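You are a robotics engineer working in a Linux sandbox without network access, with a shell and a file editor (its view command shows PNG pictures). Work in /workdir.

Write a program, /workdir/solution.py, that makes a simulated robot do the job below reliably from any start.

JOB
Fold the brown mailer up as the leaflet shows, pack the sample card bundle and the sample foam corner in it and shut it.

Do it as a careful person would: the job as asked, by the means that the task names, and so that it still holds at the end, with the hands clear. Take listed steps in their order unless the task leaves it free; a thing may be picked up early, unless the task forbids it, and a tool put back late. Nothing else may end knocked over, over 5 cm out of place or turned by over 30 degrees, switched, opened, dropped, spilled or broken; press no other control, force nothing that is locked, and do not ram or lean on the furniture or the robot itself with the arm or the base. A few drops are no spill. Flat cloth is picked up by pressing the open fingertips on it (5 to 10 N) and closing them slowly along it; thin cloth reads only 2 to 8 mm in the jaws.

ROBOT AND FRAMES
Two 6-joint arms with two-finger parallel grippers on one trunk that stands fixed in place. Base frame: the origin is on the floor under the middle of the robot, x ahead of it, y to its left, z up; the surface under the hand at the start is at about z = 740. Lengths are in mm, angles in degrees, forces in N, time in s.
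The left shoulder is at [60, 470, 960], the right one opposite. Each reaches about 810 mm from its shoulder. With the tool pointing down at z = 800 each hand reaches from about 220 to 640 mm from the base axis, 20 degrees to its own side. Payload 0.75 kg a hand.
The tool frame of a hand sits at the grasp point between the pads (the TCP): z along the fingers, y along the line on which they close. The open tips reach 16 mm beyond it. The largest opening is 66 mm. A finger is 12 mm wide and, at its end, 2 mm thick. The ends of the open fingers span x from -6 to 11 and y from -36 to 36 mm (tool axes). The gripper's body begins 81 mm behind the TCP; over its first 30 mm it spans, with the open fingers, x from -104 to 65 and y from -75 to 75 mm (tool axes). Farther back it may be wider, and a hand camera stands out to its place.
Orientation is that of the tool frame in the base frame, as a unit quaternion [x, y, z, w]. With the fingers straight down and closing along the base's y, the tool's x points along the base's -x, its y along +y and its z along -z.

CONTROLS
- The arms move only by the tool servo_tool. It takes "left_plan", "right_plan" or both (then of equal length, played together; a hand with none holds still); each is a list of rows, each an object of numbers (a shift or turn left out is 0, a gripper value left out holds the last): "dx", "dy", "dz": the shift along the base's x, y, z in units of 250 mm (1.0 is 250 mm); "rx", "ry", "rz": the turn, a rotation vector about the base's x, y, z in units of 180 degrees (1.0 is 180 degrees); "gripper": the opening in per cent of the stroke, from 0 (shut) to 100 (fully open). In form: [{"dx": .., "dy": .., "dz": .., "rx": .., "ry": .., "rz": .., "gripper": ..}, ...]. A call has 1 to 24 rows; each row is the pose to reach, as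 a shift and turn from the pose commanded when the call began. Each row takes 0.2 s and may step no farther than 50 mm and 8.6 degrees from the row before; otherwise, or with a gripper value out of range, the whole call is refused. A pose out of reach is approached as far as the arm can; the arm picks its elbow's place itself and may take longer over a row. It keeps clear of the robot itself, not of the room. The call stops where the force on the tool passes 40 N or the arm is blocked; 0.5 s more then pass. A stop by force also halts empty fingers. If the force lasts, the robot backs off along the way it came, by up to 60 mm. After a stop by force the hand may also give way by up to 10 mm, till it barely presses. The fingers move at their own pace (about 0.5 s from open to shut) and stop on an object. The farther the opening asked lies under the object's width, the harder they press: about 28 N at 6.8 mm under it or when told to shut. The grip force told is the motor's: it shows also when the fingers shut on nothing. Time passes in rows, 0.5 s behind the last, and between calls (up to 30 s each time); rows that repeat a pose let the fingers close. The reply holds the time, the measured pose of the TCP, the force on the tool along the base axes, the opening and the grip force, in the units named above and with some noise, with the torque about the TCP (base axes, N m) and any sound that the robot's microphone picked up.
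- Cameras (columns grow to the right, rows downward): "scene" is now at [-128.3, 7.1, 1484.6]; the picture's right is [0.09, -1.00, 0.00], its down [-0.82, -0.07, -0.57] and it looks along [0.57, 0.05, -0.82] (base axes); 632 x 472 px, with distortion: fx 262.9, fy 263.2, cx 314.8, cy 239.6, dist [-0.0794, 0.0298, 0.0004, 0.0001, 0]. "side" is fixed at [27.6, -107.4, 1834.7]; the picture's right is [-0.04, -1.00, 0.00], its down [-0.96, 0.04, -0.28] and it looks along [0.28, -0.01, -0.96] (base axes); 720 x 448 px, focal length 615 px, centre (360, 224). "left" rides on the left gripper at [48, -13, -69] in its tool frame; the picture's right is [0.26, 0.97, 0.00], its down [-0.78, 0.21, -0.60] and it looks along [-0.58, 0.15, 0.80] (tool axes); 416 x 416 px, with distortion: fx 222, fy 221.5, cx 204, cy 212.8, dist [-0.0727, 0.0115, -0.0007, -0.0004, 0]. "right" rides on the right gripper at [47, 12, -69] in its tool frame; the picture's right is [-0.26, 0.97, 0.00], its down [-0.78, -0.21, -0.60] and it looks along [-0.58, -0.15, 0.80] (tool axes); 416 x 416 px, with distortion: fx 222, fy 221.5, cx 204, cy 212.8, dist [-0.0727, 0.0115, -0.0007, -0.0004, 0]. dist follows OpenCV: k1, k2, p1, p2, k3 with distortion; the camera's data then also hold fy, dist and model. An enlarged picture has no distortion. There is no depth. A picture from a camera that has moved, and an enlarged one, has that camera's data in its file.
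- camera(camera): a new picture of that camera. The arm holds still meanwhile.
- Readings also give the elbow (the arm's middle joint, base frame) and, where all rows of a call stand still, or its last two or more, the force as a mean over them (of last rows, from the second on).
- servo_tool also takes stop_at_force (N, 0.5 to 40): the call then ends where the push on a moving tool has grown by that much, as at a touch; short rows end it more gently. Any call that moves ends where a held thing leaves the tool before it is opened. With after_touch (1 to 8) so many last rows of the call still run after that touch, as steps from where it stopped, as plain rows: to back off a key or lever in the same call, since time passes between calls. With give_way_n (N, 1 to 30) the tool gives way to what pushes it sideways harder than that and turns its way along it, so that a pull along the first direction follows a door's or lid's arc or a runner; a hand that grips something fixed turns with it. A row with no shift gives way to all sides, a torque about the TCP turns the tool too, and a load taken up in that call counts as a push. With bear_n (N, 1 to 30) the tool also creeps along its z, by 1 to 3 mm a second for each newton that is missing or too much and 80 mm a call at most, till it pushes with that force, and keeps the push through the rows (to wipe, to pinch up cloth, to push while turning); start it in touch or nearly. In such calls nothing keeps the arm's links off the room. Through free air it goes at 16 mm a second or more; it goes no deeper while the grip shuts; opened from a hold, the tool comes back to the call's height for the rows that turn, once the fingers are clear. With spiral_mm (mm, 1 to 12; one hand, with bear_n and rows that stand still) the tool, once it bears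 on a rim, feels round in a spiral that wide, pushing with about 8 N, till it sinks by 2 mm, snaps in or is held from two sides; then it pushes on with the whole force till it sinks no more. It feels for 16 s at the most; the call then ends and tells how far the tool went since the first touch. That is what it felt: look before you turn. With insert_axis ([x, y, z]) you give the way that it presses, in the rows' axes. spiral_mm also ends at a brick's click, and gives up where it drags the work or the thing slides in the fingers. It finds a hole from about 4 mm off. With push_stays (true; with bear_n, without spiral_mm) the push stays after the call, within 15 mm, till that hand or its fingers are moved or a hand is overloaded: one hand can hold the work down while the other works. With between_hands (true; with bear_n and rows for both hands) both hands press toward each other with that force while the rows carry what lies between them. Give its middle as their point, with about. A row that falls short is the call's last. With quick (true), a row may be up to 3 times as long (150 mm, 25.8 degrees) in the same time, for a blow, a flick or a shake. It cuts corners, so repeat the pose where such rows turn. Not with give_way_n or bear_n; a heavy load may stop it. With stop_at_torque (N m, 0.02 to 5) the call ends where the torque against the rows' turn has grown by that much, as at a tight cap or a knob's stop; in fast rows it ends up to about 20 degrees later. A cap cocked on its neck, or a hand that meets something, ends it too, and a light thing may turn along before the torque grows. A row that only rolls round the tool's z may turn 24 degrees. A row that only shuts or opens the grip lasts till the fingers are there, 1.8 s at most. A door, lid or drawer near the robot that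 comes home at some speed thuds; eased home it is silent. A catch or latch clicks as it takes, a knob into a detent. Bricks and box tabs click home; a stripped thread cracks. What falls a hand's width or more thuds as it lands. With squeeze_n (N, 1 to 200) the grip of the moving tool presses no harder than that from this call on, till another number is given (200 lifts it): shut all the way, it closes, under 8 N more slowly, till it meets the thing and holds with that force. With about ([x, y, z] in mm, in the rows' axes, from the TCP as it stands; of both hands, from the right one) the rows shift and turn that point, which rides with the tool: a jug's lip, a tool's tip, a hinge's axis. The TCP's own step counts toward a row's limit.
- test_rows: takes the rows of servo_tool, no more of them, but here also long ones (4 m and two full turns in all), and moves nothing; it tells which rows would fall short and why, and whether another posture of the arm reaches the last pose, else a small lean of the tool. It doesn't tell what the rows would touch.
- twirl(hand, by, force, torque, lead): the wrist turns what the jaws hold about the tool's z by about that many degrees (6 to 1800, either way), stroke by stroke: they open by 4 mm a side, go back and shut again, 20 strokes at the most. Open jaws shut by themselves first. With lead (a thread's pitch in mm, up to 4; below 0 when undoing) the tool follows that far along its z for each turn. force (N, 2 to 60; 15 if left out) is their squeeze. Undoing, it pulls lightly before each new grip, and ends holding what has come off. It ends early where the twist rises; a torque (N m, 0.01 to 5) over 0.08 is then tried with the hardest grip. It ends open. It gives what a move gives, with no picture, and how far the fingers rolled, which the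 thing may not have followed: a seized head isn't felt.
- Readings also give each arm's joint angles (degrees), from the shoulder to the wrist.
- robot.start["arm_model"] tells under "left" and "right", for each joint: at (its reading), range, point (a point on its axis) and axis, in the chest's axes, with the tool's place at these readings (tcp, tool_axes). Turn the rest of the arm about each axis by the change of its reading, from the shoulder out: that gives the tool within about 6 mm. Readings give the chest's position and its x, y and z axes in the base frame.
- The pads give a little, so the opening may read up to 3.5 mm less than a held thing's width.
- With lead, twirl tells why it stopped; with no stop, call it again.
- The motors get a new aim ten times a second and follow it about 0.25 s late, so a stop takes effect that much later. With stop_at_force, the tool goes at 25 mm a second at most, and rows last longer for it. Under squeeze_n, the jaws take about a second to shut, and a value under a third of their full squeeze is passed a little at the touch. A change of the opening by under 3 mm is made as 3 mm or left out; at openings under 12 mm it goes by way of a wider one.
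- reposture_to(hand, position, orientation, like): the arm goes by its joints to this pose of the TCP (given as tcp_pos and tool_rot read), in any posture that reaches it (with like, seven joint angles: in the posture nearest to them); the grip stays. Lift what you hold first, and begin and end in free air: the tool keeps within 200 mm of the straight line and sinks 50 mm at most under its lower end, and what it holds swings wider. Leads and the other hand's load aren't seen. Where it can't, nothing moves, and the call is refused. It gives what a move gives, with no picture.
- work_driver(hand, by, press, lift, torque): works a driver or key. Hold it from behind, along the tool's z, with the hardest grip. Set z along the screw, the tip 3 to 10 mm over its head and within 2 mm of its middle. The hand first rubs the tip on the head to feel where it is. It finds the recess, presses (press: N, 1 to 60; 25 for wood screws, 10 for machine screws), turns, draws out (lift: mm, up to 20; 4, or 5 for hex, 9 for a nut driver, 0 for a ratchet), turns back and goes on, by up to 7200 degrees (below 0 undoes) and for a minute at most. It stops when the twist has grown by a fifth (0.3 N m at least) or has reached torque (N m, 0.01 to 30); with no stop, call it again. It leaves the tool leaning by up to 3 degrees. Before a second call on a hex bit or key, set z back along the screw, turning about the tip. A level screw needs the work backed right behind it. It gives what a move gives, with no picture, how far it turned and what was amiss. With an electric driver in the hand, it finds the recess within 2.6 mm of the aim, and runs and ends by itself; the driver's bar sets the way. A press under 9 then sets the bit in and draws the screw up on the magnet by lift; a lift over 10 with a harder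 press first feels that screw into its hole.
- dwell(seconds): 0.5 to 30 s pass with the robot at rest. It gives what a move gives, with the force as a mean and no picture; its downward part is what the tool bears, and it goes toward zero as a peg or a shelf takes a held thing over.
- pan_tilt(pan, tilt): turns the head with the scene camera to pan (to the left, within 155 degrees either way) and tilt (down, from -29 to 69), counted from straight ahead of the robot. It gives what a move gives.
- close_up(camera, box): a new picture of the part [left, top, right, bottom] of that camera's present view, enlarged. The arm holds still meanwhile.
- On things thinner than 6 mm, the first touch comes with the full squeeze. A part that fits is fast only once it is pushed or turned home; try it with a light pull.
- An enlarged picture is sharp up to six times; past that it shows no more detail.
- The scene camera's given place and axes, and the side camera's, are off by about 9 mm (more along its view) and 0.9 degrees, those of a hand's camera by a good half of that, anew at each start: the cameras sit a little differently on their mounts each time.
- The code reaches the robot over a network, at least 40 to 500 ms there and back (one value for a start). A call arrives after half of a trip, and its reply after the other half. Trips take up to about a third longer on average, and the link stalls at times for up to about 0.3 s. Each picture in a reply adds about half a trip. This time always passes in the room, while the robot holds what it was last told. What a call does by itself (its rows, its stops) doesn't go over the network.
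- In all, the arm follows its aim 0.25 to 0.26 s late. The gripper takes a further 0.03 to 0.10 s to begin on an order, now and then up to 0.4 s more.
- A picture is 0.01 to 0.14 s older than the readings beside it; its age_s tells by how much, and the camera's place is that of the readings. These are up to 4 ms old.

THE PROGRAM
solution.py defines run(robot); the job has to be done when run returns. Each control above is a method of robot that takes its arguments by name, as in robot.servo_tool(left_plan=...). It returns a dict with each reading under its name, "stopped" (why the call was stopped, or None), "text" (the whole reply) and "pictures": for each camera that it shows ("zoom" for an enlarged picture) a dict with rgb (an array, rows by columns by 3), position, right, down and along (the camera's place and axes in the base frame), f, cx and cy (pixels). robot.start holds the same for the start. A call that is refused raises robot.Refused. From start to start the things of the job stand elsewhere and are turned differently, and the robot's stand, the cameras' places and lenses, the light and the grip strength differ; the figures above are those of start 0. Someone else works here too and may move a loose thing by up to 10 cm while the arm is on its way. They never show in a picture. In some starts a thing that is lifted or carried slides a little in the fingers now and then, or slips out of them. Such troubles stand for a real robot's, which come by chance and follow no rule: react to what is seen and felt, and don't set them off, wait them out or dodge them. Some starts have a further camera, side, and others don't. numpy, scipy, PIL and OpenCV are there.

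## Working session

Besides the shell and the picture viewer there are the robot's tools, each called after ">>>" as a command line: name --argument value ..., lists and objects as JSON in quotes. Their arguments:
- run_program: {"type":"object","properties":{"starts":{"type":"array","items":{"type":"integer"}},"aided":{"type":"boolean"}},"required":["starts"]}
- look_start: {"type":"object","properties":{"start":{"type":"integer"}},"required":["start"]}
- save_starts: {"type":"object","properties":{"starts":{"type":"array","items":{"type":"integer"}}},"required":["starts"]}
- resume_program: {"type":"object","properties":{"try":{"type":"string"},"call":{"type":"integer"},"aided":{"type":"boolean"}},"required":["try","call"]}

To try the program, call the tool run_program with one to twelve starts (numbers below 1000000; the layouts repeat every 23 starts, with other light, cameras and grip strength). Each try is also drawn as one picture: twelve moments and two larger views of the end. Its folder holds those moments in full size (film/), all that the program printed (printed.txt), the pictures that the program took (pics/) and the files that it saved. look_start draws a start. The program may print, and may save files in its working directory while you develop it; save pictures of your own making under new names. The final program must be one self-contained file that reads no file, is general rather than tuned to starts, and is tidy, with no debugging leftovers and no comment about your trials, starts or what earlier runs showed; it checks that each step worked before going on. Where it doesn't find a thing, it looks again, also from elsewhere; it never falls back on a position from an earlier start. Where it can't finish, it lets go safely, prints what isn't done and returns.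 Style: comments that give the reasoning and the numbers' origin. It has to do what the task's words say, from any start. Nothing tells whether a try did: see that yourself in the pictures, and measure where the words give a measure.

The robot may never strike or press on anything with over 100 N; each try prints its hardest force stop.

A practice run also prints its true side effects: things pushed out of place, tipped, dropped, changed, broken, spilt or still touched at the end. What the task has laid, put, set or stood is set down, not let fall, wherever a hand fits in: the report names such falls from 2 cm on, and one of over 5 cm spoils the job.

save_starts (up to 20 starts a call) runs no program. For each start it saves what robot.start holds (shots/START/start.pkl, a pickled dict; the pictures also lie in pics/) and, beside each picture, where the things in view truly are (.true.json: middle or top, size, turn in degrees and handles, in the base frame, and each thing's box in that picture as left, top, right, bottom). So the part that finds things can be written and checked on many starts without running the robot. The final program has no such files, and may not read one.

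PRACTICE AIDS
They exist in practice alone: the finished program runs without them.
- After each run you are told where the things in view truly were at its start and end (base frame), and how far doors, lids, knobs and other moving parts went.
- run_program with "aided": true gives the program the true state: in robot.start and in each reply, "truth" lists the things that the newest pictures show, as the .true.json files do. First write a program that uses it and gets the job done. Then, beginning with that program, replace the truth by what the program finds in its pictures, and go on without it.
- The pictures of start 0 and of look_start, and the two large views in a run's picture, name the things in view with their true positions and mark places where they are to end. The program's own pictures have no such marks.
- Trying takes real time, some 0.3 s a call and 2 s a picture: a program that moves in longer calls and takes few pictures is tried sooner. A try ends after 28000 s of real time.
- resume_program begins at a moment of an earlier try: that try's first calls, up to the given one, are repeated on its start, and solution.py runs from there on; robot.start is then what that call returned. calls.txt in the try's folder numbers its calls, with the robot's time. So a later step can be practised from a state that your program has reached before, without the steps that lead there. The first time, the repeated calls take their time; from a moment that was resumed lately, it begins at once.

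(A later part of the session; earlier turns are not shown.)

```bash
cd /workdir; cat src/g_hands.py; sed -n 1,260p src/h_fold.py
```

```text
# ---------------------------------------------------------------- simple moves
UP = np.array([0.0, 0.0, 1.0])


def finger(R, toward, opening):
    """The end of the finger that lies toward a direction, in the tool frame."""
    return TIP + [0, np.sign(R[:, 1] @ toward) * opening / 2, 0]


class Hands(Cell):
    """Moves that the steps of the job are made of; places are in the mailer's frame."""

    def way(self, point, R, opening=None, tip=TIP, push=(0, 0, 0)):
        R = self.mailer.axes @ R
        return Way(self.mailer.world(point) - R @ tip, R, opening, self.mailer.axes @ push)

    def where(self, hand, tip=TIP):
        p, R = self.arm[hand].pose()
        return self.mailer.local(p + R @ tip)

    def comfort(self, hand, ways, mailers=None):
        """The worst margin along some poses: to the room and the mailer in mm, and to the joints' limits and singular bends."""
        arm, worst = self.arm[hand], 30
        edges = [edge_points(m, self.overview.position)[0][::3] for m in mailers or [self.mailer]]
        q = arm.posture(ways[0].p, ways[0].R)
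        for way, near in zip(ways, itertools.cycle(edges)):
            q = None if q is None else arm.solve(way.p, way.R, q)
            if q is None:
                return -np.inf
            angles = np.degrees(q)
            worst = min(worst, self.room.clearance(way) - 8, off_hand(way, near) - 14,
                        abs(angles[4]) - 8, angles[2] - 35, 152 - angles[2], 170 - np.abs(angles[[3, 5]]).max())
        return worst

    def go(self, hand, *ways, **options):
        return self.move({hand: ways}, **options)

    def touch(self, hand, *ways, step=6, turn=4, **options):
        """A slow move in contact."""
        return self.move({hand: ways}, step=step, turn=turn, free=False, **options)

    def wait(self, seconds):
        self.take(self.robot.dwell(seconds=seconds))

    def swing(self, **goals):
        """Takes hands through free air by their joints, never lower than the lower end of the way."""
        ways = {}
        for hand, goal in goals.items():
            arm = self.arm[hand]
            arm.trim = np.zeros(3)
            q = arm.posture(goal.p, goal.R)
            if q is None:
                raise Blocked(f'the {hand} arm does not reach {np.round(goal.p + TABLE)}')
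            count = 1 + int(np.abs(q - arm.wanted).max() / np.radians(4.5))
            poses = [arm.pose(between_q) for between_q in np.linspace(arm.wanted, q, count + 1)]
            floor = min(poses[0][0][2], goal.p[2])
            ways[hand] = [Way([*p[:2], max(p[2], floor)], R, goal.opening) for p, R in poses[1:]]
        self.move(ways, step=48, turn=8.4)
        for hand, goal in goals.items():
            del self.arm[hand].trail[:-1]
            if not self.arm[hand].synced:
                self.reposture(hand, goal.p, goal.R)

    def shift(self, hand, by, opening=None, **options):
        """Ends any push and moves straight from where the hand is."""
        arm = self.arm[hand]
        p, R = arm.pose()
        arm.wanted, arm.trim = arm.q, np.zeros(3)
        return self.go(hand, Way(p + self.mailer.axes @ by, R, opening), **options)

    def rest(self, *hands):
        """An upturned wrist has to pass through its singular place, which only the robot's own joint move can do."""
        upright = {hand: Way(REST[hand], DOWN) for hand in hands if self.arm[hand].q[4] > 0}
        if upright:
            self.swing(**upright)
        for hand in hands:
            if np.linalg.norm(self.arm[hand].pose()[0] - REST[hand]) > 8:
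                self.reposture(hand, REST[hand], DOWN)

    def settle(self, hand, way, within=0.8):
        """Goes to a pose in free air and trims the aim until the fingertips stand over it."""
        arm = self.arm[hand]
        for attempt in range(4):
            self.go(hand, way, free=attempt == 0)
            p, R = arm.pose()
            miss = (way.p + way.R @ TIP - p - R @ TIP) * [1, 1, 0]
            if np.abs(miss).max() < within:
                break
            arm.trim = arm.trim + miss

    def follow(self, hand, *ways, step=9, give=20):
        """A slow move against a light load: what the soft arm lags behind is added to its aim, up to give mm."""
        arm = self.arm[hand]
        for way in ways:
            for _ in range(3):
                self.touch(hand, way, step=step, turn=6)
                p, R = arm.pose()
                miss = way.p + way.R @ TIP - p - R @ TIP
                arm.trim = arm.trim + 0.7 * miss
                arm.trim *= give / max(give, np.linalg.norm(arm.trim))
                if np.linalg.norm(miss) < 3.5:
                    break

    def press(self, hand, way):
        """Comes down on a surface and bears on it."""
        return self.touch(hand, *[Way(way.p, way.R, way.opening)] * 2, way, step=4)

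    def hold(self, hand, point, R, force=20):
        """Pins the mailer to the table with the shut fingertips."""
        point, back = np.array([*point, 6.0][:3]), -R[:, 2]
        self.swing(**{hand: self.way(point + 50 * back + 75 * UP, R, 0)})
        self.go(hand, self.way(point + 12 * UP, R))
        self.press(hand, self.way(point, R, push=-force * UP))
        self.confirm()

    def confirm(self):
        """Someone may have moved the mailer while a hand was on its way; once it is pinned, nobody can."""
        before = self.mailer
        self.mailer = search_mailer(self.close_up(before.world([[x, y, 0] for x in (-260, 260) for y in (-130, 300)])),
                                    before, range(-24, 25, 4), 120)
        self.say('confirm', self.mailer.off(before)) if self.mailer.off(before) > 9 else 0
        if self.mailer.off(before) > 18:
            raise Moved('the mailer keeps being moved')
        self.mailer = before

    def let_go(self, hand):
        self.shift(hand, 12 * UP, step=6, free=False)
        back = -self.mailer.axes.T @ self.arm[hand].pose()[1][:, 2]
        self.shift(hand, 50 * back + 65 * UP)
# ---------------------------------------------------------------- folding
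def flank(hand):
    """The hand leaning so far outward that the finger's flank, not its end, bears on a double wall."""
    return aim([-1.3 * SIDE[hand], 0.1, -1], [0, -1, 0])


class Folder(Hands):
    def handles(self, goal):
        """For each hand a spot and an orientation to slide the mailer by: easy here and at the goal, and far apart."""
        folds, ends, options = self.mailer.folds, (self.mailer, goal), {}
        for hand, s in SIDE.items():
            leaning = [aim([0.1, 0.45 * s, -1], camera) for camera in ([0, -s, 0], [-1, 0, 0])]
            choices = [((s * x, y, 5), R) for x, y, creases in (
                (30, 15, []), (70, 15, [f'{hand} front ear', f'{hand} back ear']), (125, -15, [f'{hand} outer']), (125, 35, [f'{hand} outer']),
                (195, 0, [f'{hand} outer', f'{hand} inner']), (115, 85, ['back']), (60, 88, ['back']), (55, 170, ['back']))
                if all(abs(folds[name]) < 8 for name in creases) for R in leaning]
            if folds[f'{hand} inner'] + folds[f'{hand} top'] > 160:
                choices = [((s * 75, -24, 65), self.mailer.axes @ flank(hand))]
            options[hand] = [(self.comfort(hand, [self.handle_way(m, *choice, -10) for m in ends], ends), choice) for choice in choices]

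        def merit(pair):
            (left_margin, left), (right_margin, right) = pair
            apart = min((m.world(left[0]) - m.world(right[0]))[1] for m in ends)
            margins = np.array([left_margin, right_margin, (apart - 120) / 2])
            return (np.minimum(margins, 10) + 2 * np.minimum(margins, 0)).sum() + 0.04 * min(apart, 260)

        return [choice for _, choice in max(itertools.product(*options.values()), key=merit)]

    def handle_way(self, mailer, spot, R, lift=0, push=(0, 0, 0)):
        """A hand on a double wall turns with the mailer; a fingertip on a flat panel need not."""
        if spot[2] > 5:
            R = yawed(mailer.yaw - self.mailer.yaw) @ R
        return Way(mailer.world(spot) + lift * UP - R @ TIP, R, 0, push)

    def drag(self, goal):
        """Slides the mailer toward a place with both hands, turning it by 40 degrees at most."""
        start = self.mailer
        goal = start.toward(goal, min(1, 40 / max(abs(wrap(goal.yaw - start.yaw)), 1)))
        handles = dict(zip(HANDS, self.handles(goal)))
        self.say('drag', *[h[0] for h in handles.values()])

        def at(hand, mailer, lift=0, push=(0, 0, 0)):
            return self.handle_way(mailer, *handles[hand], lift, push)

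        self.swing(**{hand: at(hand, start, 105) for hand in HANDS})
        self.move({hand: [at(hand, start, 11)] for hand in HANDS})
        for hand in HANDS:
            self.press(hand, at(hand, start, 0, -13 * UP))
        along = {hand: at(hand, goal).p - at(hand, start).p for hand in HANDS}
        parts = np.linspace(0, 1, 2 + int(max(map(np.linalg.norm, along.values())) / 9))[1:]
        # The soft arms are led by the 3 N that the sliding takes.
        push = {hand: 3 * way / max(np.linalg.norm(way), 15) - 13 * UP for hand, way in along.items()}
        self.move({hand: [at(hand, start.toward(goal, part), 0, push[hand]) for part in parts] for hand in HANDS}, free=False)
        for hand in HANDS:
            self.shift(hand, 15 * UP, step=6, free=False)
        self.move({hand: [at(hand, goal, 105)] for hand in HANDS})
        self.rest(*HANDS)
        self.mailer = goal
        self.look()

    def place(self, goal, within=12):
        """Slides the mailer until it is near a place; a pull that left it short is made so much longer the next time."""
        target = goal
        for _ in range(6):
            if self.mailer.off(goal) < within:
                return
            if self.mailer.off(goal) < 20 and self.mailer.off(target) < 20:
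                target = Mailer(goal.x + (target.x - self.mailer.x) / 2, goal.y + (target.y - self.mailer.y) / 2, goal.yaw)
            self.drag(target)
        if self.mailer.off(goal) > 2 * within:
            raise Failed('the mailer could not be slid into place')

    def grip_at(self, crease, outward, camera):
        """Poses with one fingertip at a crease and the hand tilted away from the other finger."""
        crease, outward = np.array([*crease, 4.0]), np.array([*outward, 0.0])

        def grip(tilt, opening, width=None, inset=0, lift=0, force=0):
            R = rot(np.cross(outward, UP), tilt) @ aim(-UP, camera)
            return self.way(crease - inset * outward + lift * UP, R, opening, finger(R, -outward, width or opening), -force * UP)

        return grip

    def land(self, hand, grip, inset, force, clear=0.8):
        """Stands the inner fingertip on its spot with the outer one just off the table; returns that tilt.

        The board is 3 mm thick, which is less than 3 degrees across the open hand, so the level is found by touch.
        """
        inward = self.mailer.axes.T @ (grip(0, OPEN, inset=1).p - grip(0, OPEN).p)
        spot = self.mailer.local(grip(0, OPEN, inset=inset).p + grip(0, OPEN).R @ TIP) + OPEN / 2 * inward

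        def tips():
            R = self.arm[hand].pose()[1]
            return [self.where(hand, finger(R, self.mailer.axes @ inward * s, OPEN)) for s in (1, -1)]

        # The probing is done 4 mm farther out, where the outer finger is sure to find the table.
        self.swing(**{hand: grip(-2, OPEN, inset=inset - 4, lift=100)})
        self.settle(hand, grip(2, OPEN, inset=inset - 4, lift=12))
        self.press(hand, grip(2, OPEN, inset=inset - 4, force=14))
        board = tips()[0]
        self.touch(hand, grip(-6, OPEN, inset=inset - 4, force=9))
        wanted = np.clip(np.degrees((tips()[1][2] - board[2]) / OPEN) + clear, -2.8, -1)
        level, miss = wanted, (spot - board) @ inward - 4
        for _ in range(4):
            self.arm[hand].trim = self.arm[hand].trim + self.mailer.axes @ inward * miss
            self.touch(hand, grip(level + 1, OPEN, inset=inset, lift=8))
            self.press(hand, grip(level, OPEN, inset=inset, force=force))
            inner, outer = tips()
            miss, tilt = (spot - inner) @ inward, np.degrees((outer[2] - inner[2]) / OPEN)
            self.say('landed', inner - spot, tilt, wanted, self.arm[hand].force)
            if tilt > wanted + 1.4:                  # the outer finger stands on the board's edge
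                spot, miss = spot - 1.5 * inward, miss - 1.5
                continue
            level += wanted - tilt
            if abs(miss) < 1.8:
                break
        return level

    def first_lift(self, hand, grip, span, tilt, force=21):
        """Bites a flat panel between its crease and its free edge, span mm away, and tilts it up.

        Only the friction of the inner fingertip holds against the squeeze, so that is limited to 0.6 of the push.
        """
        while tilt > 25 and self.comfort(hand, [grip(tilt + 3, OPEN)]) == -np.inf:
            tilt -= 3
        level, shut = self.land(hand, grip, 1, force), span - 14
        self.touch(hand, *[grip(level, shut, (OPEN + span) / 2, inset=1, force=force)] * 2, steady=True, squeeze_n=0.6 * force)
        held = self.arm[hand].width
        self.say('bitten', held, self.reply[hand + '_grip_force'], self.arm[hand].force)
        if held > span - 11:
            self.touch(hand, grip(tilt, shut, held, force=0.75 * force), turn=6)
            self.say('tilted', self.arm[hand].width, self.reply[hand + '_grip_force'], self.arm[hand].force)
            # Leaning by over 40 degrees, a fingertip catches in the board and would carry it off.
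            self.touch(hand, grip(25, shut, held, force=12), turn=6)
        self.shift(hand, 0 * UP, OPEN, free=False, squeeze_n=200)
        self.shift(hand, 10 * UP, free=False)
        self.go(hand, grip(25, OPEN, lift=110))

    def side_way(self, hand, u, z, lean, opening, outer=False, Y=-12, push=(0, 0, 0), lift=0):
        """A pose for a side wall: the inner (or outer) fingertip u mm out from the middle, the hand leaning outward."""
        s = SIDE[hand]
        R = aim([-s * np.tan(np.radians(lean)), 0.08, -1], [0, 1, 0])
        return self.way([s * u, Y, z], R, opening, finger(R, [s if outer else -s, 0, 0], opening), push)

    def raise_side(self, hand):
        def at(radius, angle, opening=OPEN):
            return self.side_way(hand, HALF_X + radius * np.cos(np.radians(angle)), radius * np.sin(np.radians(angle)), 44, opening, True, Y=0)

        self.swing(**{hand: at(175, 31, 40)})
        self.go(hand, at(145, 8, 40))
        self.touch(hand, at(138, 2, 40), at(79, 3, 40), step=9)
        self.note('under')
        for part in ((at(70, 15, 40), at(58, 28, 46)), (at(52, 45, 60),), (at(52, 62), at(54, 76))):
            self.touch(hand, *part, step=6)
            self.note('raised')
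        self.touch(hand, at(60, 50), at(110, 28), step=14)
        self.go(hand, at(175, 36), at(205, 46))

    def roll_side(self, hand):
        s = SIDE[hand]

        def at(u, z, lean, opening, force=0):
            R = aim([-s * np.tan(np.radians(lean)), 0.22, -1], [0, 1, 0])
            return self.way([s * u, 10, z], R, opening, finger(R, [-s, 0, 0], opening), -force * UP)

        if self.mailer.folds[f'{hand} top'] < 20:
            u, _, z = np.abs(self.mailer.on(f'{hand} inner', s * 225.4, 0))      # the free edge
            start, over = (max(u + 14, 200), min(z - 18, 76), 1), ((160, 85, 3), (107, 92, 7), (90, 88, 15), (74, 81, 24))
        else:
            # A wall that has sprung back lies like a roof; the outer finger has to pass under its ridge.
            start, over = (105, 82, 24), ((88, 77, 25), (74, 76, 25))
        self.swing(**{hand: at(200, 170, 1, OPEN)})
        self.go(hand, at(*start, OPEN))
        # The outer finger stands the outer wall upright first, or the inner wall would come down on top of an ear.
        self.touch(hand, *[at(*place, OPEN) for place in over], at(62, 75, 25, OPEN), at(61, 74, 25, 52), at(60, 74, 25, 41), step=5, turn=3)
        self.note('roll 74')
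        self.touch(hand, at(60, 62, 15, 39), at(61, 51, 8, 37), step=5, turn=3)
        self.note('roll 61')
        self.touch(hand, at(66, 46, 5, 32), at(74, 45, 2, 24), at(80, 46, 0, 17), at(86, 47, 0, 6, 2),
                   *[at(89, 47, 0, 0, 5)] * 3, step=5, turn=3)
        self.note('roll 89')

    def seat_side(self, hand):
        """While one hand squeezes the double wall, the other presses its ridge down until the tabs click.

        The jaws creep shut on three boards, 9 mm. If they stay wider, an ear is caught and pressing would only crush it;
        if they shut further, the wall has been missed.
        """
        s, other = SIDE[hand], OTHER[hand]
        for _ in range(6):
            if self.arm[hand].width > 9:
                self.wait(1)
        if not 5 < self.arm[hand].width < 14:
            return
        middle = self.where(hand)
        lean, turn = np.radians([70, 35])
        fingers = [s * np.sin(lean) * np.cos(turn), np.sin(lean) * np.sin(turn), -np.cos(lean)]
        R = rot(fingers, 12 * s) @ aim(fingers, -UP)

        def at(back, lift, force=0):
            return self.way([middle[0] + 7 * s, middle[1] - 48, 75 + lift] - back * R[:, 2], R, 0, push=-force * UP)

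        self.reposture(other, at(120, 30).p, at(120, 30).R, -1)
        self.go(other, at(50, 10), at(0, 9), step=20)
        self.note('over')
        clicks, self.patience = self.clicks, self.patience + 1
        self.press(other, at(0, 0, 8))
        self.touch(other, at(0, -1, 22))
        # The squeeze holds the wall and the ears by friction, so it is eased as the tabs go down into their slots.
        p, grip = self.arm[hand].pose(self.arm[hand].wanted)
        for squeeze in (9, 5, 3):
            self.touch(hand, *[Way(p, grip, 0, -7 * UP)] * 3, squeeze_n=squeeze)
        self.foot(hand, 'eased')
        self.touch(hand, *[Way(p, grip, 20)] * 3, squeeze_n=200)
        self.foot(hand, 'opened')
        # The readings run some 6 N above the push, and the robot stops at 40 N.
        for force in (25, 28, 31, 34):
            if self.clicks > clicks or not self.touch(other, at(0, -2, force)):
                break
            self.foot(hand, 'pressed %d' % force)
        self.shift(other, 7 * UP, step=6, free=False)
        self.go(other, at(50, 6), at(120, 30))

    def hook_lid(self):
        """One finger slides under the lifted wing and raises the lid far enough for the hand to get behind it."""
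        def at(X, angle, lean=44, lift=0):
            # The tip keeps to the lower half of the gap under the wing; on the table it would jam.
            a, height = np.radians(angle), lift + 0.25 * min(self.mailer.folds['left wing'], 22) * (angle == 0) + 1.5 * (angle > 0)
            R = rot([1, 0, 0], 0.4 * angle) @ aim([np.tan(np.radians(lean)), 0, -1], [0, 1, 0])
            return self.way([X, HALF_Y + 122 * np.cos(a), height + 122 * np.sin(a)], R, 40, finger(R, [-1, 0, 0], 40))

        self.swing(left=at(-200, 0, lift=95))
        self.go('left', at(-160, 0, lift=10))
        self.touch('left', at(-150, 0), at(-108, 0), step=9)
        self.note('under')
        self.touch('left', at(-98, 8, 48), at(-92, 20, 55), at(-90, 35, 60), at(-90, 57, 60), step=9)
        self.note('hooked')
        self.touch('left', at(-92, 32, 60), at(-125, 12, 52), step=14)
        self.go('left', at(-190, 14, 52), at(-220, 14, 52, 70))

    def fold_back(self):
        def at(angle, radius, back, X=-56, force=0):
            a = np.radians(angle)
            return self.way([X, HALF_Y + radius * np.cos(a), 1.5 + radius * np.sin(a)], aim(-np.array(back), -UP), 0,
                            push=force * np.array([0, -np.sin(a), np.cos(a)]))

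        low, flat, steep = (-0.75, 0.38, 0.55), (-0.85, 0.45, 0.28), (-0.65, 0.55, 0.52)
        self.swing(left=at(29, 220, low, -150))
        self.go('left', at(8, 190, low, -115))
        self.touch('left', at(8.3, 177, low, -66), step=10)
        self.note('in')
        self.touch('left', at(20, 172, flat), at(33, 150, flat), at(45, 110, flat, force=1), at(58, 82, flat, force=1),
                   at(70, 68, flat, -50, 2), step=12)
        self.note('70')
        self.touch('left', at(85, 55, steep, -25, 3), at(100, 52, steep, -5, 4), at(114, 50, steep, 0, 6), at(128, 50, steep, 0, 10))
        self.note('over')
        self.touch('left', at(110, 51, steep, 0), at(85, 55, steep, -20), at(52, 60, steep), step=12)
        self.go('left', at(45, 150, steep, -200))

    def raise_front(self, hand):
        """Shuts the hand over the lifted wall, whose edge rides up the outer finger; True if it did."""
```

```bash
cd /workdir; sed -n 261,530p src/h_fold.py
```

```text
        grip = self.grip_at((SIDE[hand] * 48, -HALF_Y), (0, -1), [SIDE[hand], 0, 0])
        self.swing(**{hand: grip(-1, OPEN, inset=3, lift=110)})
        self.settle(hand, grip(-1, OPEN, inset=3, lift=45))
        self.press(hand, grip(-1, OPEN, inset=3, force=10))
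        self.touch(hand, *[grip(-1, w, inset=3, force=10) for w in (58, 50, 40, 30, 20, 12)])
        self.note('shut %.0f' % self.reply[hand + '_grip_force'])
        stood = self.arm[hand].width < 25
        if stood:
            self.touch(hand, grip(15, 12, inset=3, force=10))
        self.touch(hand, grip(0, 60, inset=6, lift=8), step=10)
        self.go(hand, grip(0, 60, inset=6, lift=100))
        return stood

    def overfold_front(self, hand):
        s = SIDE[hand]
        R = aim([-0.1 * s, 0.28, -1], [s, 0, 0])

        def at(angle, radius=50, force=0):
            a = np.radians(angle)
            return self.way([35 * s, -HALF_Y - radius * np.cos(a), 1.5 + radius * np.sin(a)], R, 0, push=force * np.array([0, np.sin(a), np.cos(a)]))

        self.swing(**{hand: at(60, 140)})
        self.go(hand, at(50, 100), at(29, 64))
        self.touch(hand, at(33, 54), at(45, 42, 1), at(70, 42, 1), at(100, 47, 3), at(130, force=5), step=8)
        self.note('130')
        self.touch(hand, at(143, force=13), at(154, force=24), step=3)
        self.note('152')
        self.touch(hand, at(140), at(110), at(80), at(60), step=14)
        self.go(hand, at(70, 140))

    def sweep_front_ear(self, hand):
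        """Leads the ear past a right angle with one finger's inner face, low down, or the wall would fold instead."""
        s = SIDE[hand]

        def at(angle, radius=40, z=10, opening=34):
            a, roll = np.radians([angle, np.clip(angle, -30, 90)])
            ahead = np.array([-s * np.sin(roll), np.cos(roll), 0])
            R = aim([0, np.interp(angle, [45, 95, 115], [0.14, 0, -0.15]), -1], [s * np.cos(roll), np.sin(roll), 0])
            return self.way([s * (90 + radius * np.cos(a)), radius * np.sin(a) - HALF_Y, z], R, opening, finger(R, -ahead, opening))

        self.swing(**{hand: at(-62, 42, 110, 50)})
        self.go(hand, at(-62, 42, 14, 50), step=20)
        self.touch(hand, *[at(a) for a in (-30, 0, 30, 60, 90, 112)], step=7, turn=7)
        self.note('112')
        self.touch(hand, at(90), at(65), at(42), step=12, turn=8)
        self.go(hand, at(42, 40, 85))

    def pinch_front_ear(self, hand):
        """One finger takes the ear on round while the other backs the wall, which would keep any outward bend."""
        s = SIDE[hand]
        R = aim([-0.2 * s, 0, -1], [s, 0, 0])

        def at(angle, radius, behind, z=34):
            a = np.radians(angle)
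            opening = radius * np.sin(a) + behind
            return self.way([s * (90 + radius * np.cos(a)), radius * np.sin(a) - HALF_Y, z], R, opening, finger(R, [0, 1, 0], opening))

        # The wall leans out by up to 19 mm at its top; the finger keeps clear of that until it is behind the wall.
        self.go(hand, at(10, 42, 26, 85), at(10, 42, 26), step=25)
        self.follow(hand, at(50, 34, 26), at(80, 32, 26), at(97, 32, 24))
        self.note('97')
        self.follow(hand, at(104, 32, 8), at(130, 32, 4))
        self.note('130')
        self.arm[hand].trim = self.arm[hand].trim / 2
        # 11 mm are the two boards and the wedge of a fold of 170 degrees, which springs back to a right angle.
        self.touch(hand, at(150, 33, 2), *[at(163, 34, 1)] * 3, step=7)
        self.note('pinched')
        self.arm[hand].trim = np.zeros(3)
        self.touch(hand, at(150, 33, 2), at(125, 32, 4), at(95, 32, 6), at(60, 36, 14), step=10)
        self.go(hand, at(55, 40, 14, 130))

    def fold_front_ear(self, hand):
        self.sweep_front_ear(hand)
        self.pinch_front_ear(hand)

    def fold_back_ear(self, hand):
        s = SIDE[hand]

        def at(angle, radius=42, up=18, lift=0):
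            lean = np.interp(angle, [90, 160], [0, 1])
            R = aim([-s * (0.8 - 0.45 * lean), 0.12 * lean, -1], [s, 0, 0])
            return self.way(self.mailer.but({f'{hand} back ear': angle}).on(f'{hand} back ear', s * (90 + radius), HALF_Y + up) + lift * UP, R, 0)

        def point(X, Y, z):
            return self.way([s * X, Y, z], aim([-s * 0.8, 0, -1], [s, 0, 0]), 0)

        self.swing(**{hand: point(230, 92, 110)})
        self.go(hand, point(175, 92, 14))
        self.touch(hand, point(134, 90, 10), step=10)
        self.touch(hand, *[at(a, 44, 12) for a in (0, 25, 50)])
        self.note('50')
        self.touch(hand, *[at(a) for a in (75, 100, 125)])
        self.note('125')
        self.touch(hand, at(150))
        self.note('150')
        self.touch(hand, at(115), at(90), at(60, 50), step=12, turn=8)
        self.go(hand, at(45, 75, lift=85))

    def clamp_ear(self, hand):
        """Grips a back ear and presses it down on the base: that stands the back wall upright and pins the mailer."""
        s, ear = SIDE[hand], f'{hand} back ear'
        now = self.mailer.folds['back']

        def at(wall, opening, lift=0, force=0):
            point = self.mailer.but({'back': wall, ear: 90}).on(ear, s * 123, HALF_Y + 22)
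            R = aim([0, np.interp(wall, [55, 90], [0.05, 0.27]), -1], [0, 1, 0])
            return self.way(point + lift * UP, R, opening, push=-force * UP)

        self.swing(**{hand: at(now, 50, 90)})
        self.go(hand, at(now, 50), step=20)
        self.touch(hand, at(now, 0), at(now, 0), at(now, 0), steady=True)
        self.note('gripped')
        self.touch(hand, *[at(wall, 0, force=force) for wall, force in zip(np.linspace(now, 92, 4)[1:], (4, 8, 20))])
        self.note('clamped')

    def hold_edge(self, hand, Y, force):
        """Bears on a double wall's outer edge with the flank lying flat, clear of the lid and its wings."""
        s = SIDE[hand]
        self.hold(hand, (s * 87, Y, 69), aim([-3.7 * s, 0, -1], [0, -1, 0]), force)

    def hold_wall(self, hand, Y, force):
        """Bears on a double wall with the finger's flank; its thin end would cut into the narrow top strip."""
        s = SIDE[hand]
        self.hold(hand, (s * 75, Y, 65), flank(hand), force)

    def turn_wing(self, hand, to, rest):
        """Grips a wing by its faces and turns it about its crease; False if it was not in the jaws.

        A mere push on a wing that stands out sideways would fold the lid instead.
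        """
        s, wing = SIDE[hand], f'{hand} wing'
        now, lid = self.mailer.folds[wing], self.mailer.folds['lid']

        def at(angle, opening, lid=0, back=0):
            bent = self.mailer.but({wing: angle, 'lid': lid})
            tip, beside, above = (bent.on(wing, s * x, y) for x, y in ((108, 175), (137, 175), (126, 205)))
            R = aim(tip - above, beside - tip)
            return self.way(tip - back * R[:, 2], R, opening)

        self.swing(**{hand: at(now, 50, lid, 120)})
        self.go(hand, at(now, 50, lid), step=20)
        self.touch(hand, *[at(now, 0, lid)] * 3, steady=True)
        self.note('wing gripped')
        gripped = self.arm[hand].width > 1
        if gripped:
            self.touch(hand, *[at(now + part * (to - now), 0, lid * (1 - part)) for part in np.linspace(0, 1, 9)[1:]], turn=6)
            self.note('wing turned')
            self.touch(hand, at(to, 24), at((to + rest) / 2, 34), at(rest, 44), turn=8)
            now, lid = rest, 0
        self.go(hand, at(now, 44, lid), at(now, 44, lid, 90), step=20)
        self.mailer = self.mailer.but({wing: now})
        return gripped

    def wing_way(self, hand, angle, radius, opening, out=0, lift=0):
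        """The front fingertip on a circle round the wing's crease, well above the wing's rounded lower edge."""
        s, a = SIDE[hand], np.radians(angle)
        R = aim([-1.8 * s, 0, -1], [s, 0, 0])
        return self.way([s * (82 + radius * np.cos(a) + out), HALF_Y - radius * np.sin(a), 108 + lift], R, opening, finger(R, [0, -1, 0], opening))

    def pinch_wing(self, hand):
        """One finger takes the wing on round while the other stays behind the lid; True if they then pinch the two flat."""
        def at(*place):
            return self.wing_way(hand, *place)

        self.swing(**{hand: at(40, 36, 48, 120, 75)})
        self.go(hand, at(40, 36, 48, 10), step=25)
        self.follow(hand, at(65, 35, 52), at(85, 35, 54))
        self.note('85')
        self.follow(hand, at(108, 36, 54), at(132, 37, 48))
        self.note('132')
        self.arm[hand].trim = self.arm[hand].trim / 2
        self.touch(hand, at(155, 37, 26), *[at(175, 37, 0)] * 3, step=9)
        self.shift(hand, 0 * UP, free=False)
        self.note('pinched')
        return 3.5 < self.arm[hand].width < 12       # two boards read 6 mm

    def release_wing(self, hand):
        def at(*place):
            return self.wing_way(hand, *place)

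        self.arm[hand].trim = np.zeros(3)
        self.touch(hand, at(172, 37, 12), at(150, 40, 32), at(120, 48, 60), at(85, 56, 66, 0, 8), step=14)
        self.go(hand, at(30, 110, 66, 0, 80))

    @staticmethod
    def lid_spot(hand, lid, flap, reach):
        """The place on the outside of the flap (reach > 0) or of the lid (reach < 0), counted from their crease."""
        a, b = np.radians([lid, lid + flap * (reach > 0)])
        return np.array([SIDE[hand] * 15, HALF_Y - 109.5 * np.sin(a) - reach * np.sin(b) + 1.5 * np.cos(b),
                         64.4 + 109.5 * np.cos(a) + reach * np.cos(b) + 1.5 * np.sin(b)])

    def lid_way(self, hand, point, lean, opening, front=True, force=0):
        """The front (or back) fingertip at a point; high up the hand leans toward its shoulder to stay in reach."""
        s = SIDE[hand]
        R = aim([-s * np.interp(point[2], [90, 160], [0.2, 0.6]), np.tan(np.radians(lean)), -1], [s, 0, 0])
        return self.way(point, R, opening, finger(R, [0, -1 if front else 1, 0], opening), -force * UP)

    def fold_flap(self, hand):
        def at(flap, reach=42, lean=0):
            return self.lid_way(hand, self.lid_spot(hand, 3, flap, reach), lean, 0)

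        self.swing(**{hand: at(0, 85)})
        self.go(hand, at(-20, 75), at(-28, 46), step=25)
        self.follow(hand, *[at(flap) for flap in (0, 25, 50, 75)])
        self.note('75')
        self.follow(hand, at(97, 40, 5), at(118, 40, 12))
        self.note('118')
        self.arm[hand].trim = np.zeros(3)
        self.touch(hand, at(90), at(60, 46), step=14)
        self.go(hand, at(45, 90))

    def open_lid(self, hand):
        """Pushes a lid that hangs half shut back upright by the flap's free edge, with the finger's flank under that."""
        def at(lid, clear=0):
            edge = self.lid_spot(hand, lid, self.mailer.folds['flap'], 58)
            return self.lid_way(hand, edge + [0, -2 - clear, -14], 35, 0)

        lid = self.mailer.folds['lid']
        start = at(lid, 22)
        self.swing(**{hand: Way(start.p + 95 * UP, start.R, 0)})
        self.go(hand, start, step=25)
        self.follow(hand, *[at(angle) for angle in np.linspace(lid, -9, 6)], step=12, give=10)
        self.note('opened')
        self.shift(hand, [0, -60, 0], step=15, free=False)
        self.shift(hand, [SIDE[hand] * 150, 0, 20])

    def shut_lid(self, hand):
        """The front finger bends the flap and leads the lid down; the back finger then cradles the lid against it."""
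        def spot(*place):
            return self.lid_spot(hand, *place)

        def at(*place):
            return self.lid_way(hand, *place)

        def cradle(lid, flap, reach, back):
            point = spot(lid, flap, reach)
            gap = spot(lid, flap, -back) - point
            return at(point, np.degrees(np.arctan2(gap[2], gap[1])), min(np.linalg.norm(gap), OPEN))

        lid, flap = self.mailer.folds['lid'], self.mailer.folds['flap']
        self.swing(**{hand: at(spot(lid, flap, 42) + 55 * UP, -5, 54)})
        self.go(hand, at(spot(lid, flap - 15, 48), -8, 54), step=25)
        self.follow(hand, at(spot(lid + 3, 85, 40), -10, 54), at(spot(lid + 2, 104, 40), -12, 49))
        self.note('0/104')
        self.follow(hand, cradle(lid + 4, 112, 39, 30), cradle(max(lid + 4, 22), 113, 38, 33))
        self.note('22/113')
        self.follow(hand, cradle(36, 115, 38, 40), cradle(50, 118, 38, 48))
        self.note('50/118')
        self.follow(hand, cradle(58, 118, 36, 48), cradle(67, 112, 28, 48))
        self.note('67/112')
        # The jaws open only little by little, so that the lid cannot spring up and let the flap out again.
        self.touch(hand, at(spot(72, 0, -44), 3, 50, False, 2), at(spot(80, 0, -40), -5, 56, False, 4))
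        self.note('80')
        self.touch(hand, at(spot(90, 0, -38), -5, OPEN, False, 11))
        self.note('90')
        # The other hand leaves first, outward, while this one keeps the box down.
        self.shift(OTHER[hand], [SIDE[hand] * -8, 0, 4], step=4, free=False)
        self.shift(OTHER[hand], [SIDE[hand] * -50, 0, 25], step=15)
        self.note('left')
        self.touch(hand, at(spot(90, 0, -38) + 25 * UP, -5, OPEN, False))
        self.go(hand, at(spot(90, 0, -38) + 110 * UP, -5, OPEN, False))
```

```bash
cd /workdir; cat src/i_pack.py
```

```text
# ---------------------------------------------------------------- packing
class Grip:
    """A way to take a thing and lay it in the box: the spot gripped, in the thing's own frame, and where it goes."""

    def __init__(self, spot, place, turn):
        self.spot, self.place, self.turn = np.array([*spot, 0.0]), place, turn

    def axes(self, lean):
        """In the box the fingers close along X, and the hand leans forward to keep its camera off the lid."""
        return yawed(-self.turn) @ aim([0, lean, -1], [0, 1, 0])


LEAN = 0.28
# For each thing: the hand, the width gripped, the squeeze in N (foam dents easily) and the two grips that fit the box.
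PACKING = {'card bundle': ('left', 52, 14, [Grip((0, 0), (-24, 0), 0), Grip((0, 0), (-24, 0), 180)]),
           'foam corner': ('right', 24, 7, [Grip((-23, 10), (33, -7), 0), Grip((10, -23), (33, 6), -90)])}
SURE = 0.66                          # a picture of the thing matches better than this; anything else matches worse
LIKELY = 0.55                        # enough close by, where the fingers hide a part and nothing else is in question


class Packer(Folder):
    def find(self, name):
        """Looks over the whole table, then closely at the best match; the arms stand aside for a second look."""
        for aside in (0, 1):
            view = self.close_up(np.array([[x, y, 0] for x in (220, 700) for y in (-520, 520)]))
            thing = find_thing(view, name, np.array([450, 0, 0]), (230, 540))
            view = self.close_up(thing.middle + [[-90, -90, 0], [90, 90, 0], [-90, 90, 0], [90, -90, 0]])
            thing = find_thing(view, name, thing.middle, (21, 21))
            if thing.match > SURE:
                return thing
            self.swing(**{hand: Way(REST[hand] + [-40, -130 * SIDE[hand], 60], DOWN) for hand in HANDS})
        self.rest(*HANDS)
        return None

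    def grip_way(self, thing, grip, lean, lift, opening=None, push=(0, 0, 0)):
        R = yawed(thing.yaw) @ grip.axes(lean)
        return Way(thing.world(grip.spot) + (4 + lift) * UP - R @ TIP, R, opening, push)

    def haul(self, thing, goal, grip, lean, lift):
        """The easiest level way from one place of a thing to another, turning either way round: margin and poses."""
        hand, turn, options = PACKING[thing.name][0], wrap(goal.yaw - thing.yaw), []
        for turn in (turn, turn - 360 * np.sign(turn)):
            for delay in (1, 2.5):
                count = int(max(abs(turn) / 8, np.linalg.norm(goal.middle - thing.middle) / 30, 2))
                ways = [self.grip_way(Thing(thing.name, *(thing.middle + part * (goal.middle - thing.middle))[:2],
                                            thing.yaw + turn * part ** delay), grip, lean, lift) for part in np.linspace(0, 1, count + 1)]
                options.append((self.comfort(hand, [self.grip_way(thing, grip, lean, 0)] + ways) - abs(turn) / 60 - delay / 2, ways))
        return max(options, key=lambda option: option[0])

    def holds(self, name):
        hand, width = PACKING[name][:2]
        return 0.4 * width < self.arm[hand].width < width + 5

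    def pick(self, thing, grip, lean):
        """Takes a thing off the table after a last look from the hand; False if it has gone or is not in the jaws."""
        hand, width, squeeze, _ = PACKING[thing.name]
        opening = min(OPEN, width + 22)
        above = Grip((0, 0), grip.place, grip.turn)      # from over its middle, no finger hides the thing
        self.swing(**{hand: self.grip_way(thing, above, lean, 130, OPEN)})
        self.go(hand, self.grip_way(thing, above, lean, 60))
        seen = find_thing(self.hand_view(hand), thing.name, thing.middle, (30, 30), looks=hues)
        turn = wrap(seen.yaw - thing.yaw, 180 if thing.name == 'card bundle' else 360)
        self.say('pick', thing.name, seen.middle - thing.middle, turn, seen.match)
        if seen.match < LIKELY or np.linalg.norm(seen.middle - thing.middle) > 20 or abs(turn) > 15:
            return False
        thing.middle, thing.yaw = seen.middle, thing.yaw + turn
        self.go(hand, self.grip_way(thing, grip, lean, 40))
        self.settle(hand, self.grip_way(thing, grip, lean, 22, opening), 1.2)
        self.touch(hand, self.grip_way(thing, grip, lean, 0))
        self.touch(hand, self.grip_way(thing, grip, lean, 0, 0), squeeze_n=squeeze)
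        self.say('gripped', self.arm[hand].width, self.where(hand))
        return self.holds(thing.name)

    def carry(self, name, ways, step=25):
        """Takes a thing along; False if it has left the jaws or has met something. A little sliding does no harm."""
        hand = PACKING[name][0]
        for _ in range(3):
            arrived = self.go(hand, *ways, step=step, free=False, carrying=True)
            if arrived or not self.holds(name) or 'left the tool' not in self.stopped:
                return arrived and self.holds(name)
            ways = ways[np.argmin([np.linalg.norm(way.p - self.arm[hand].pose()[0]) for way in ways]):]
        return False

    def set_down(self, thing, grip, lean, opening):
        """Lowers what the hand holds onto the table or the box's floor and opens; False if it did not get there."""
        hand = PACKING[thing.name][0]
        self.carry(thing.name, [self.grip_way(thing, grip, lean, 2, push=-2 * UP)], 9)
        self.say('down', self.arm[hand].width, self.where(hand))
        if self.where(hand)[2] > 19:
            return False
        self.shift(hand, 0 * UP, opening, free=False)
        self.shift(hand, 25 * UP, free=False, step=9, squeeze_n=200)
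        return True

    def lift_off(self, hand):
        """Straight up from whatever the hand did, sideways out from before the lid, and to rest."""
        if self.where(hand)[2] < 100:
            self.shift(hand, 3 * UP, OPEN, free=False, squeeze_n=200)
            self.shift(hand, (115 - self.where(hand)[2]) * UP, free=False, step=20)
        if abs(self.where(hand)[0]) < 200:
            self.shift(hand, [0, min(-50 - self.where(hand)[1], 0), 10])
            self.shift(hand, [SIDE[hand] * 240 - self.where(hand)[0], 0, 0])
        self.rest(hand)

    def park(self, thing, spots):
        """Lays a thing down on the handiest of some free spots, turned so that it is easy to take again."""
        hand, _, _, grips = PACKING[thing.name]
        options = []
        for lean in (LEAN, 0.6, -0.3):
            for grip in grips:
                for spot in spots:
                    # The hand's camera points forward and outward, 60 degrees from where it points in the box.
                    goal = Thing(thing.name, *spot, grip.turn - 90 - 60 * SIDE[hand])
                    margin, ways = self.haul(thing, goal, grip, lean, 14)
                    options.append((min(margin, 10) - 2 * (lean != LEAN), ways, goal, grip, lean))
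        margin, ways, goal, grip, lean = max(options, key=lambda option: option[0])
        self.say('park', thing.name, margin, goal.middle, lean)
        if margin < -12:
            raise Failed(f'the {thing.name} is out of reach')
        self.bring(thing, goal, grip, lean)
        self.lift_off(hand)

    def in_box(self, name, place, turn):
        return Thing(name, *self.mailer.world([*place, 0])[:2], self.mailer.yaw + turn)

    def bring(self, thing, goal, grip, lean):
        """Carries a thing low over the table, where a slip is no fall, and lays it down; True if it got there."""
        return (self.pick(thing, grip, lean) and self.carry(thing.name, self.haul(thing, goal, grip, lean, 14)[1])
                and self.set_down(goal, grip, lean, OPEN))

    def load(self, thing):
        """One attempt to lay a thing in the box; True if it was let go there."""
        name = thing.name
        hand, width, _, grips = PACKING[name]
        stops = [(self.in_box(name, (SIDE[hand] * 200, 0), grip.turn), grip) for grip in grips]
        margin, beside, grip = max(((self.haul(thing, *stop, LEAN, 14)[0], *stop) for stop in stops), key=lambda option: option[0])
        self.say('load', name, margin)
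        crowded = np.abs(self.mailer.local(thing.corners())[:, 0]).min() < HALF_X + 35
        if crowded:                                  # no finger fits between the two, so the box is slid off it
            self.drag(Mailer(self.mailer.x, self.mailer.y + 60 * np.sign(self.mailer.y - thing.middle[1]), self.mailer.yaw))
        if crowded or margin < -5:
            self.park(thing, self.free_spots(thing, self.for_box.world([[x, y, 0] for x in (-230, 0, 230) for y in (-60, 60)])))
            return False
        # A thing may slide in the jaws on its way, so it is gripped afresh beside the box before it goes over the wall.
        if self.bring(thing, beside, grip, LEAN) and self.pick(beside, grip, LEAN):
            self.look()
            goal = self.in_box(name, grip.place, grip.turn)
            # At this height it clears the wall's 65 mm even if it hangs by its upper edge.
            high = [self.grip_way(place, grip, LEAN, 84) for place in (beside, goal)]
            if self.carry(name, high):
                self.note('over')
                if self.set_down(goal, grip, LEAN, width + 7):
                    self.shift(hand, 75 * UP, step=20)
                    return True
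            if self.holds(name):                     # something is in the way: back to the table, so that nothing falls
                self.shift(hand, max(90 - self.where(hand)[2], 0) * UP, free=False)
                self.carry(name, high[:1]) and self.set_down(beside, grip, LEAN, OPEN)
        self.lift_off(hand)
        return False

    def inspect(self, hand, name):
        """Looks into the box with a hand's camera."""
        R = aim([0, LEAN, -1], [0, 1, 0])
        if abs(self.where(hand)[0]) > 100:
            self.swing(**{hand: self.way([SIDE[hand] * 230, -50, 115], R, OPEN)})
            self.go(hand, self.way([SIDE[hand] * 20, -50, 115], R))
        self.go(hand, self.way([SIDE[hand] * 20, -12, 105], R, OPEN))
        return find_thing(self.hand_view(hand), name, self.mailer.world([0, 0, 0]), (66, 66), top=THICK + BOARD, ground=CARD, looks=hues)

    def make_room(self, bundle):
        """Pushes the bundle to the left; the open fingers could not put it that near the wall."""
        X, Y, _ = self.mailer.local(bundle.middle)

        def at(x, z):
            return self.way([x, np.clip(Y, -8, 3), z], aim([0, LEAN, -1], [0, 1, 0]), 0)

        self.go('left', at(X + 42, 100), at(X + 42, 30))
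        self.touch('left', at(X + 42, 9), at(-12, 9))
        self.note('pushed')
        self.touch('left', at(-4, 12))
        self.go('left', at(-4, 110))

    def is_inside(self, thing):
        return thing.match > LIKELY and (np.abs(self.mailer.local(thing.corners())[:, :2]) < [92, 62]).all()

    def free_spots(self, thing, keep_off):
        """The nearest few spots on the thing's side of the table that are clear of some points and of the leaflet."""
        s = -SIDE[PACKING[thing.name][0]]
        spots = np.array([(x, s * y, 0) for x in range(290, 600, 40) for y in range(200, 520, 40)], float)
        room = np.array([min(np.linalg.norm((keep_off - spot)[:, :2], axis=1).min() - 105, self.room.off_leaflet(spot) - 120,
                             depth_in(self.room.table, spot)[0] - 65, 0) for spot in spots])
        cost = np.linalg.norm(spots - thing.middle, axis=1) + np.linalg.norm(spots - [380, s * 400, 0], axis=1) - 10 * room
        return spots[np.argsort(cost)[:4], :2]

    def put_aside(self, name, keep_off):
        """Moves a thing if it lies within 40 mm of where the mailer will be; on a crowded table less must do."""
        for gap in (40, 8, 8, 8, 8, 8):
            thing = self.find(name)
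            if thing is None:
                raise Failed(f'the {name} was not found')
            if np.linalg.norm((keep_off[:, None] - thing.corners())[..., :2], axis=2).min() > gap:
                return
            self.park(thing, self.free_spots(thing, keep_off))
        raise Failed(f'the {name} could not be put out of the way')

    def pack(self, name):
        """Gets a thing into the box and returns it as seen there."""
        hand = PACKING[name][0]
        for _ in range(7):
            self.look()
            self.place(self.for_box, 25)
            thing = self.find(name)
            if thing and not self.is_inside(thing):
                if not self.load(thing):
                    continue
            thing = self.inspect(hand, name)
            self.say('inspected', self.mailer.local(thing.middle), wrap(thing.yaw - self.mailer.yaw), thing.match)
            if self.is_inside(thing):
                return thing
            self.lift_off(hand)
        raise Failed(f'the {name} is not in the box')
```

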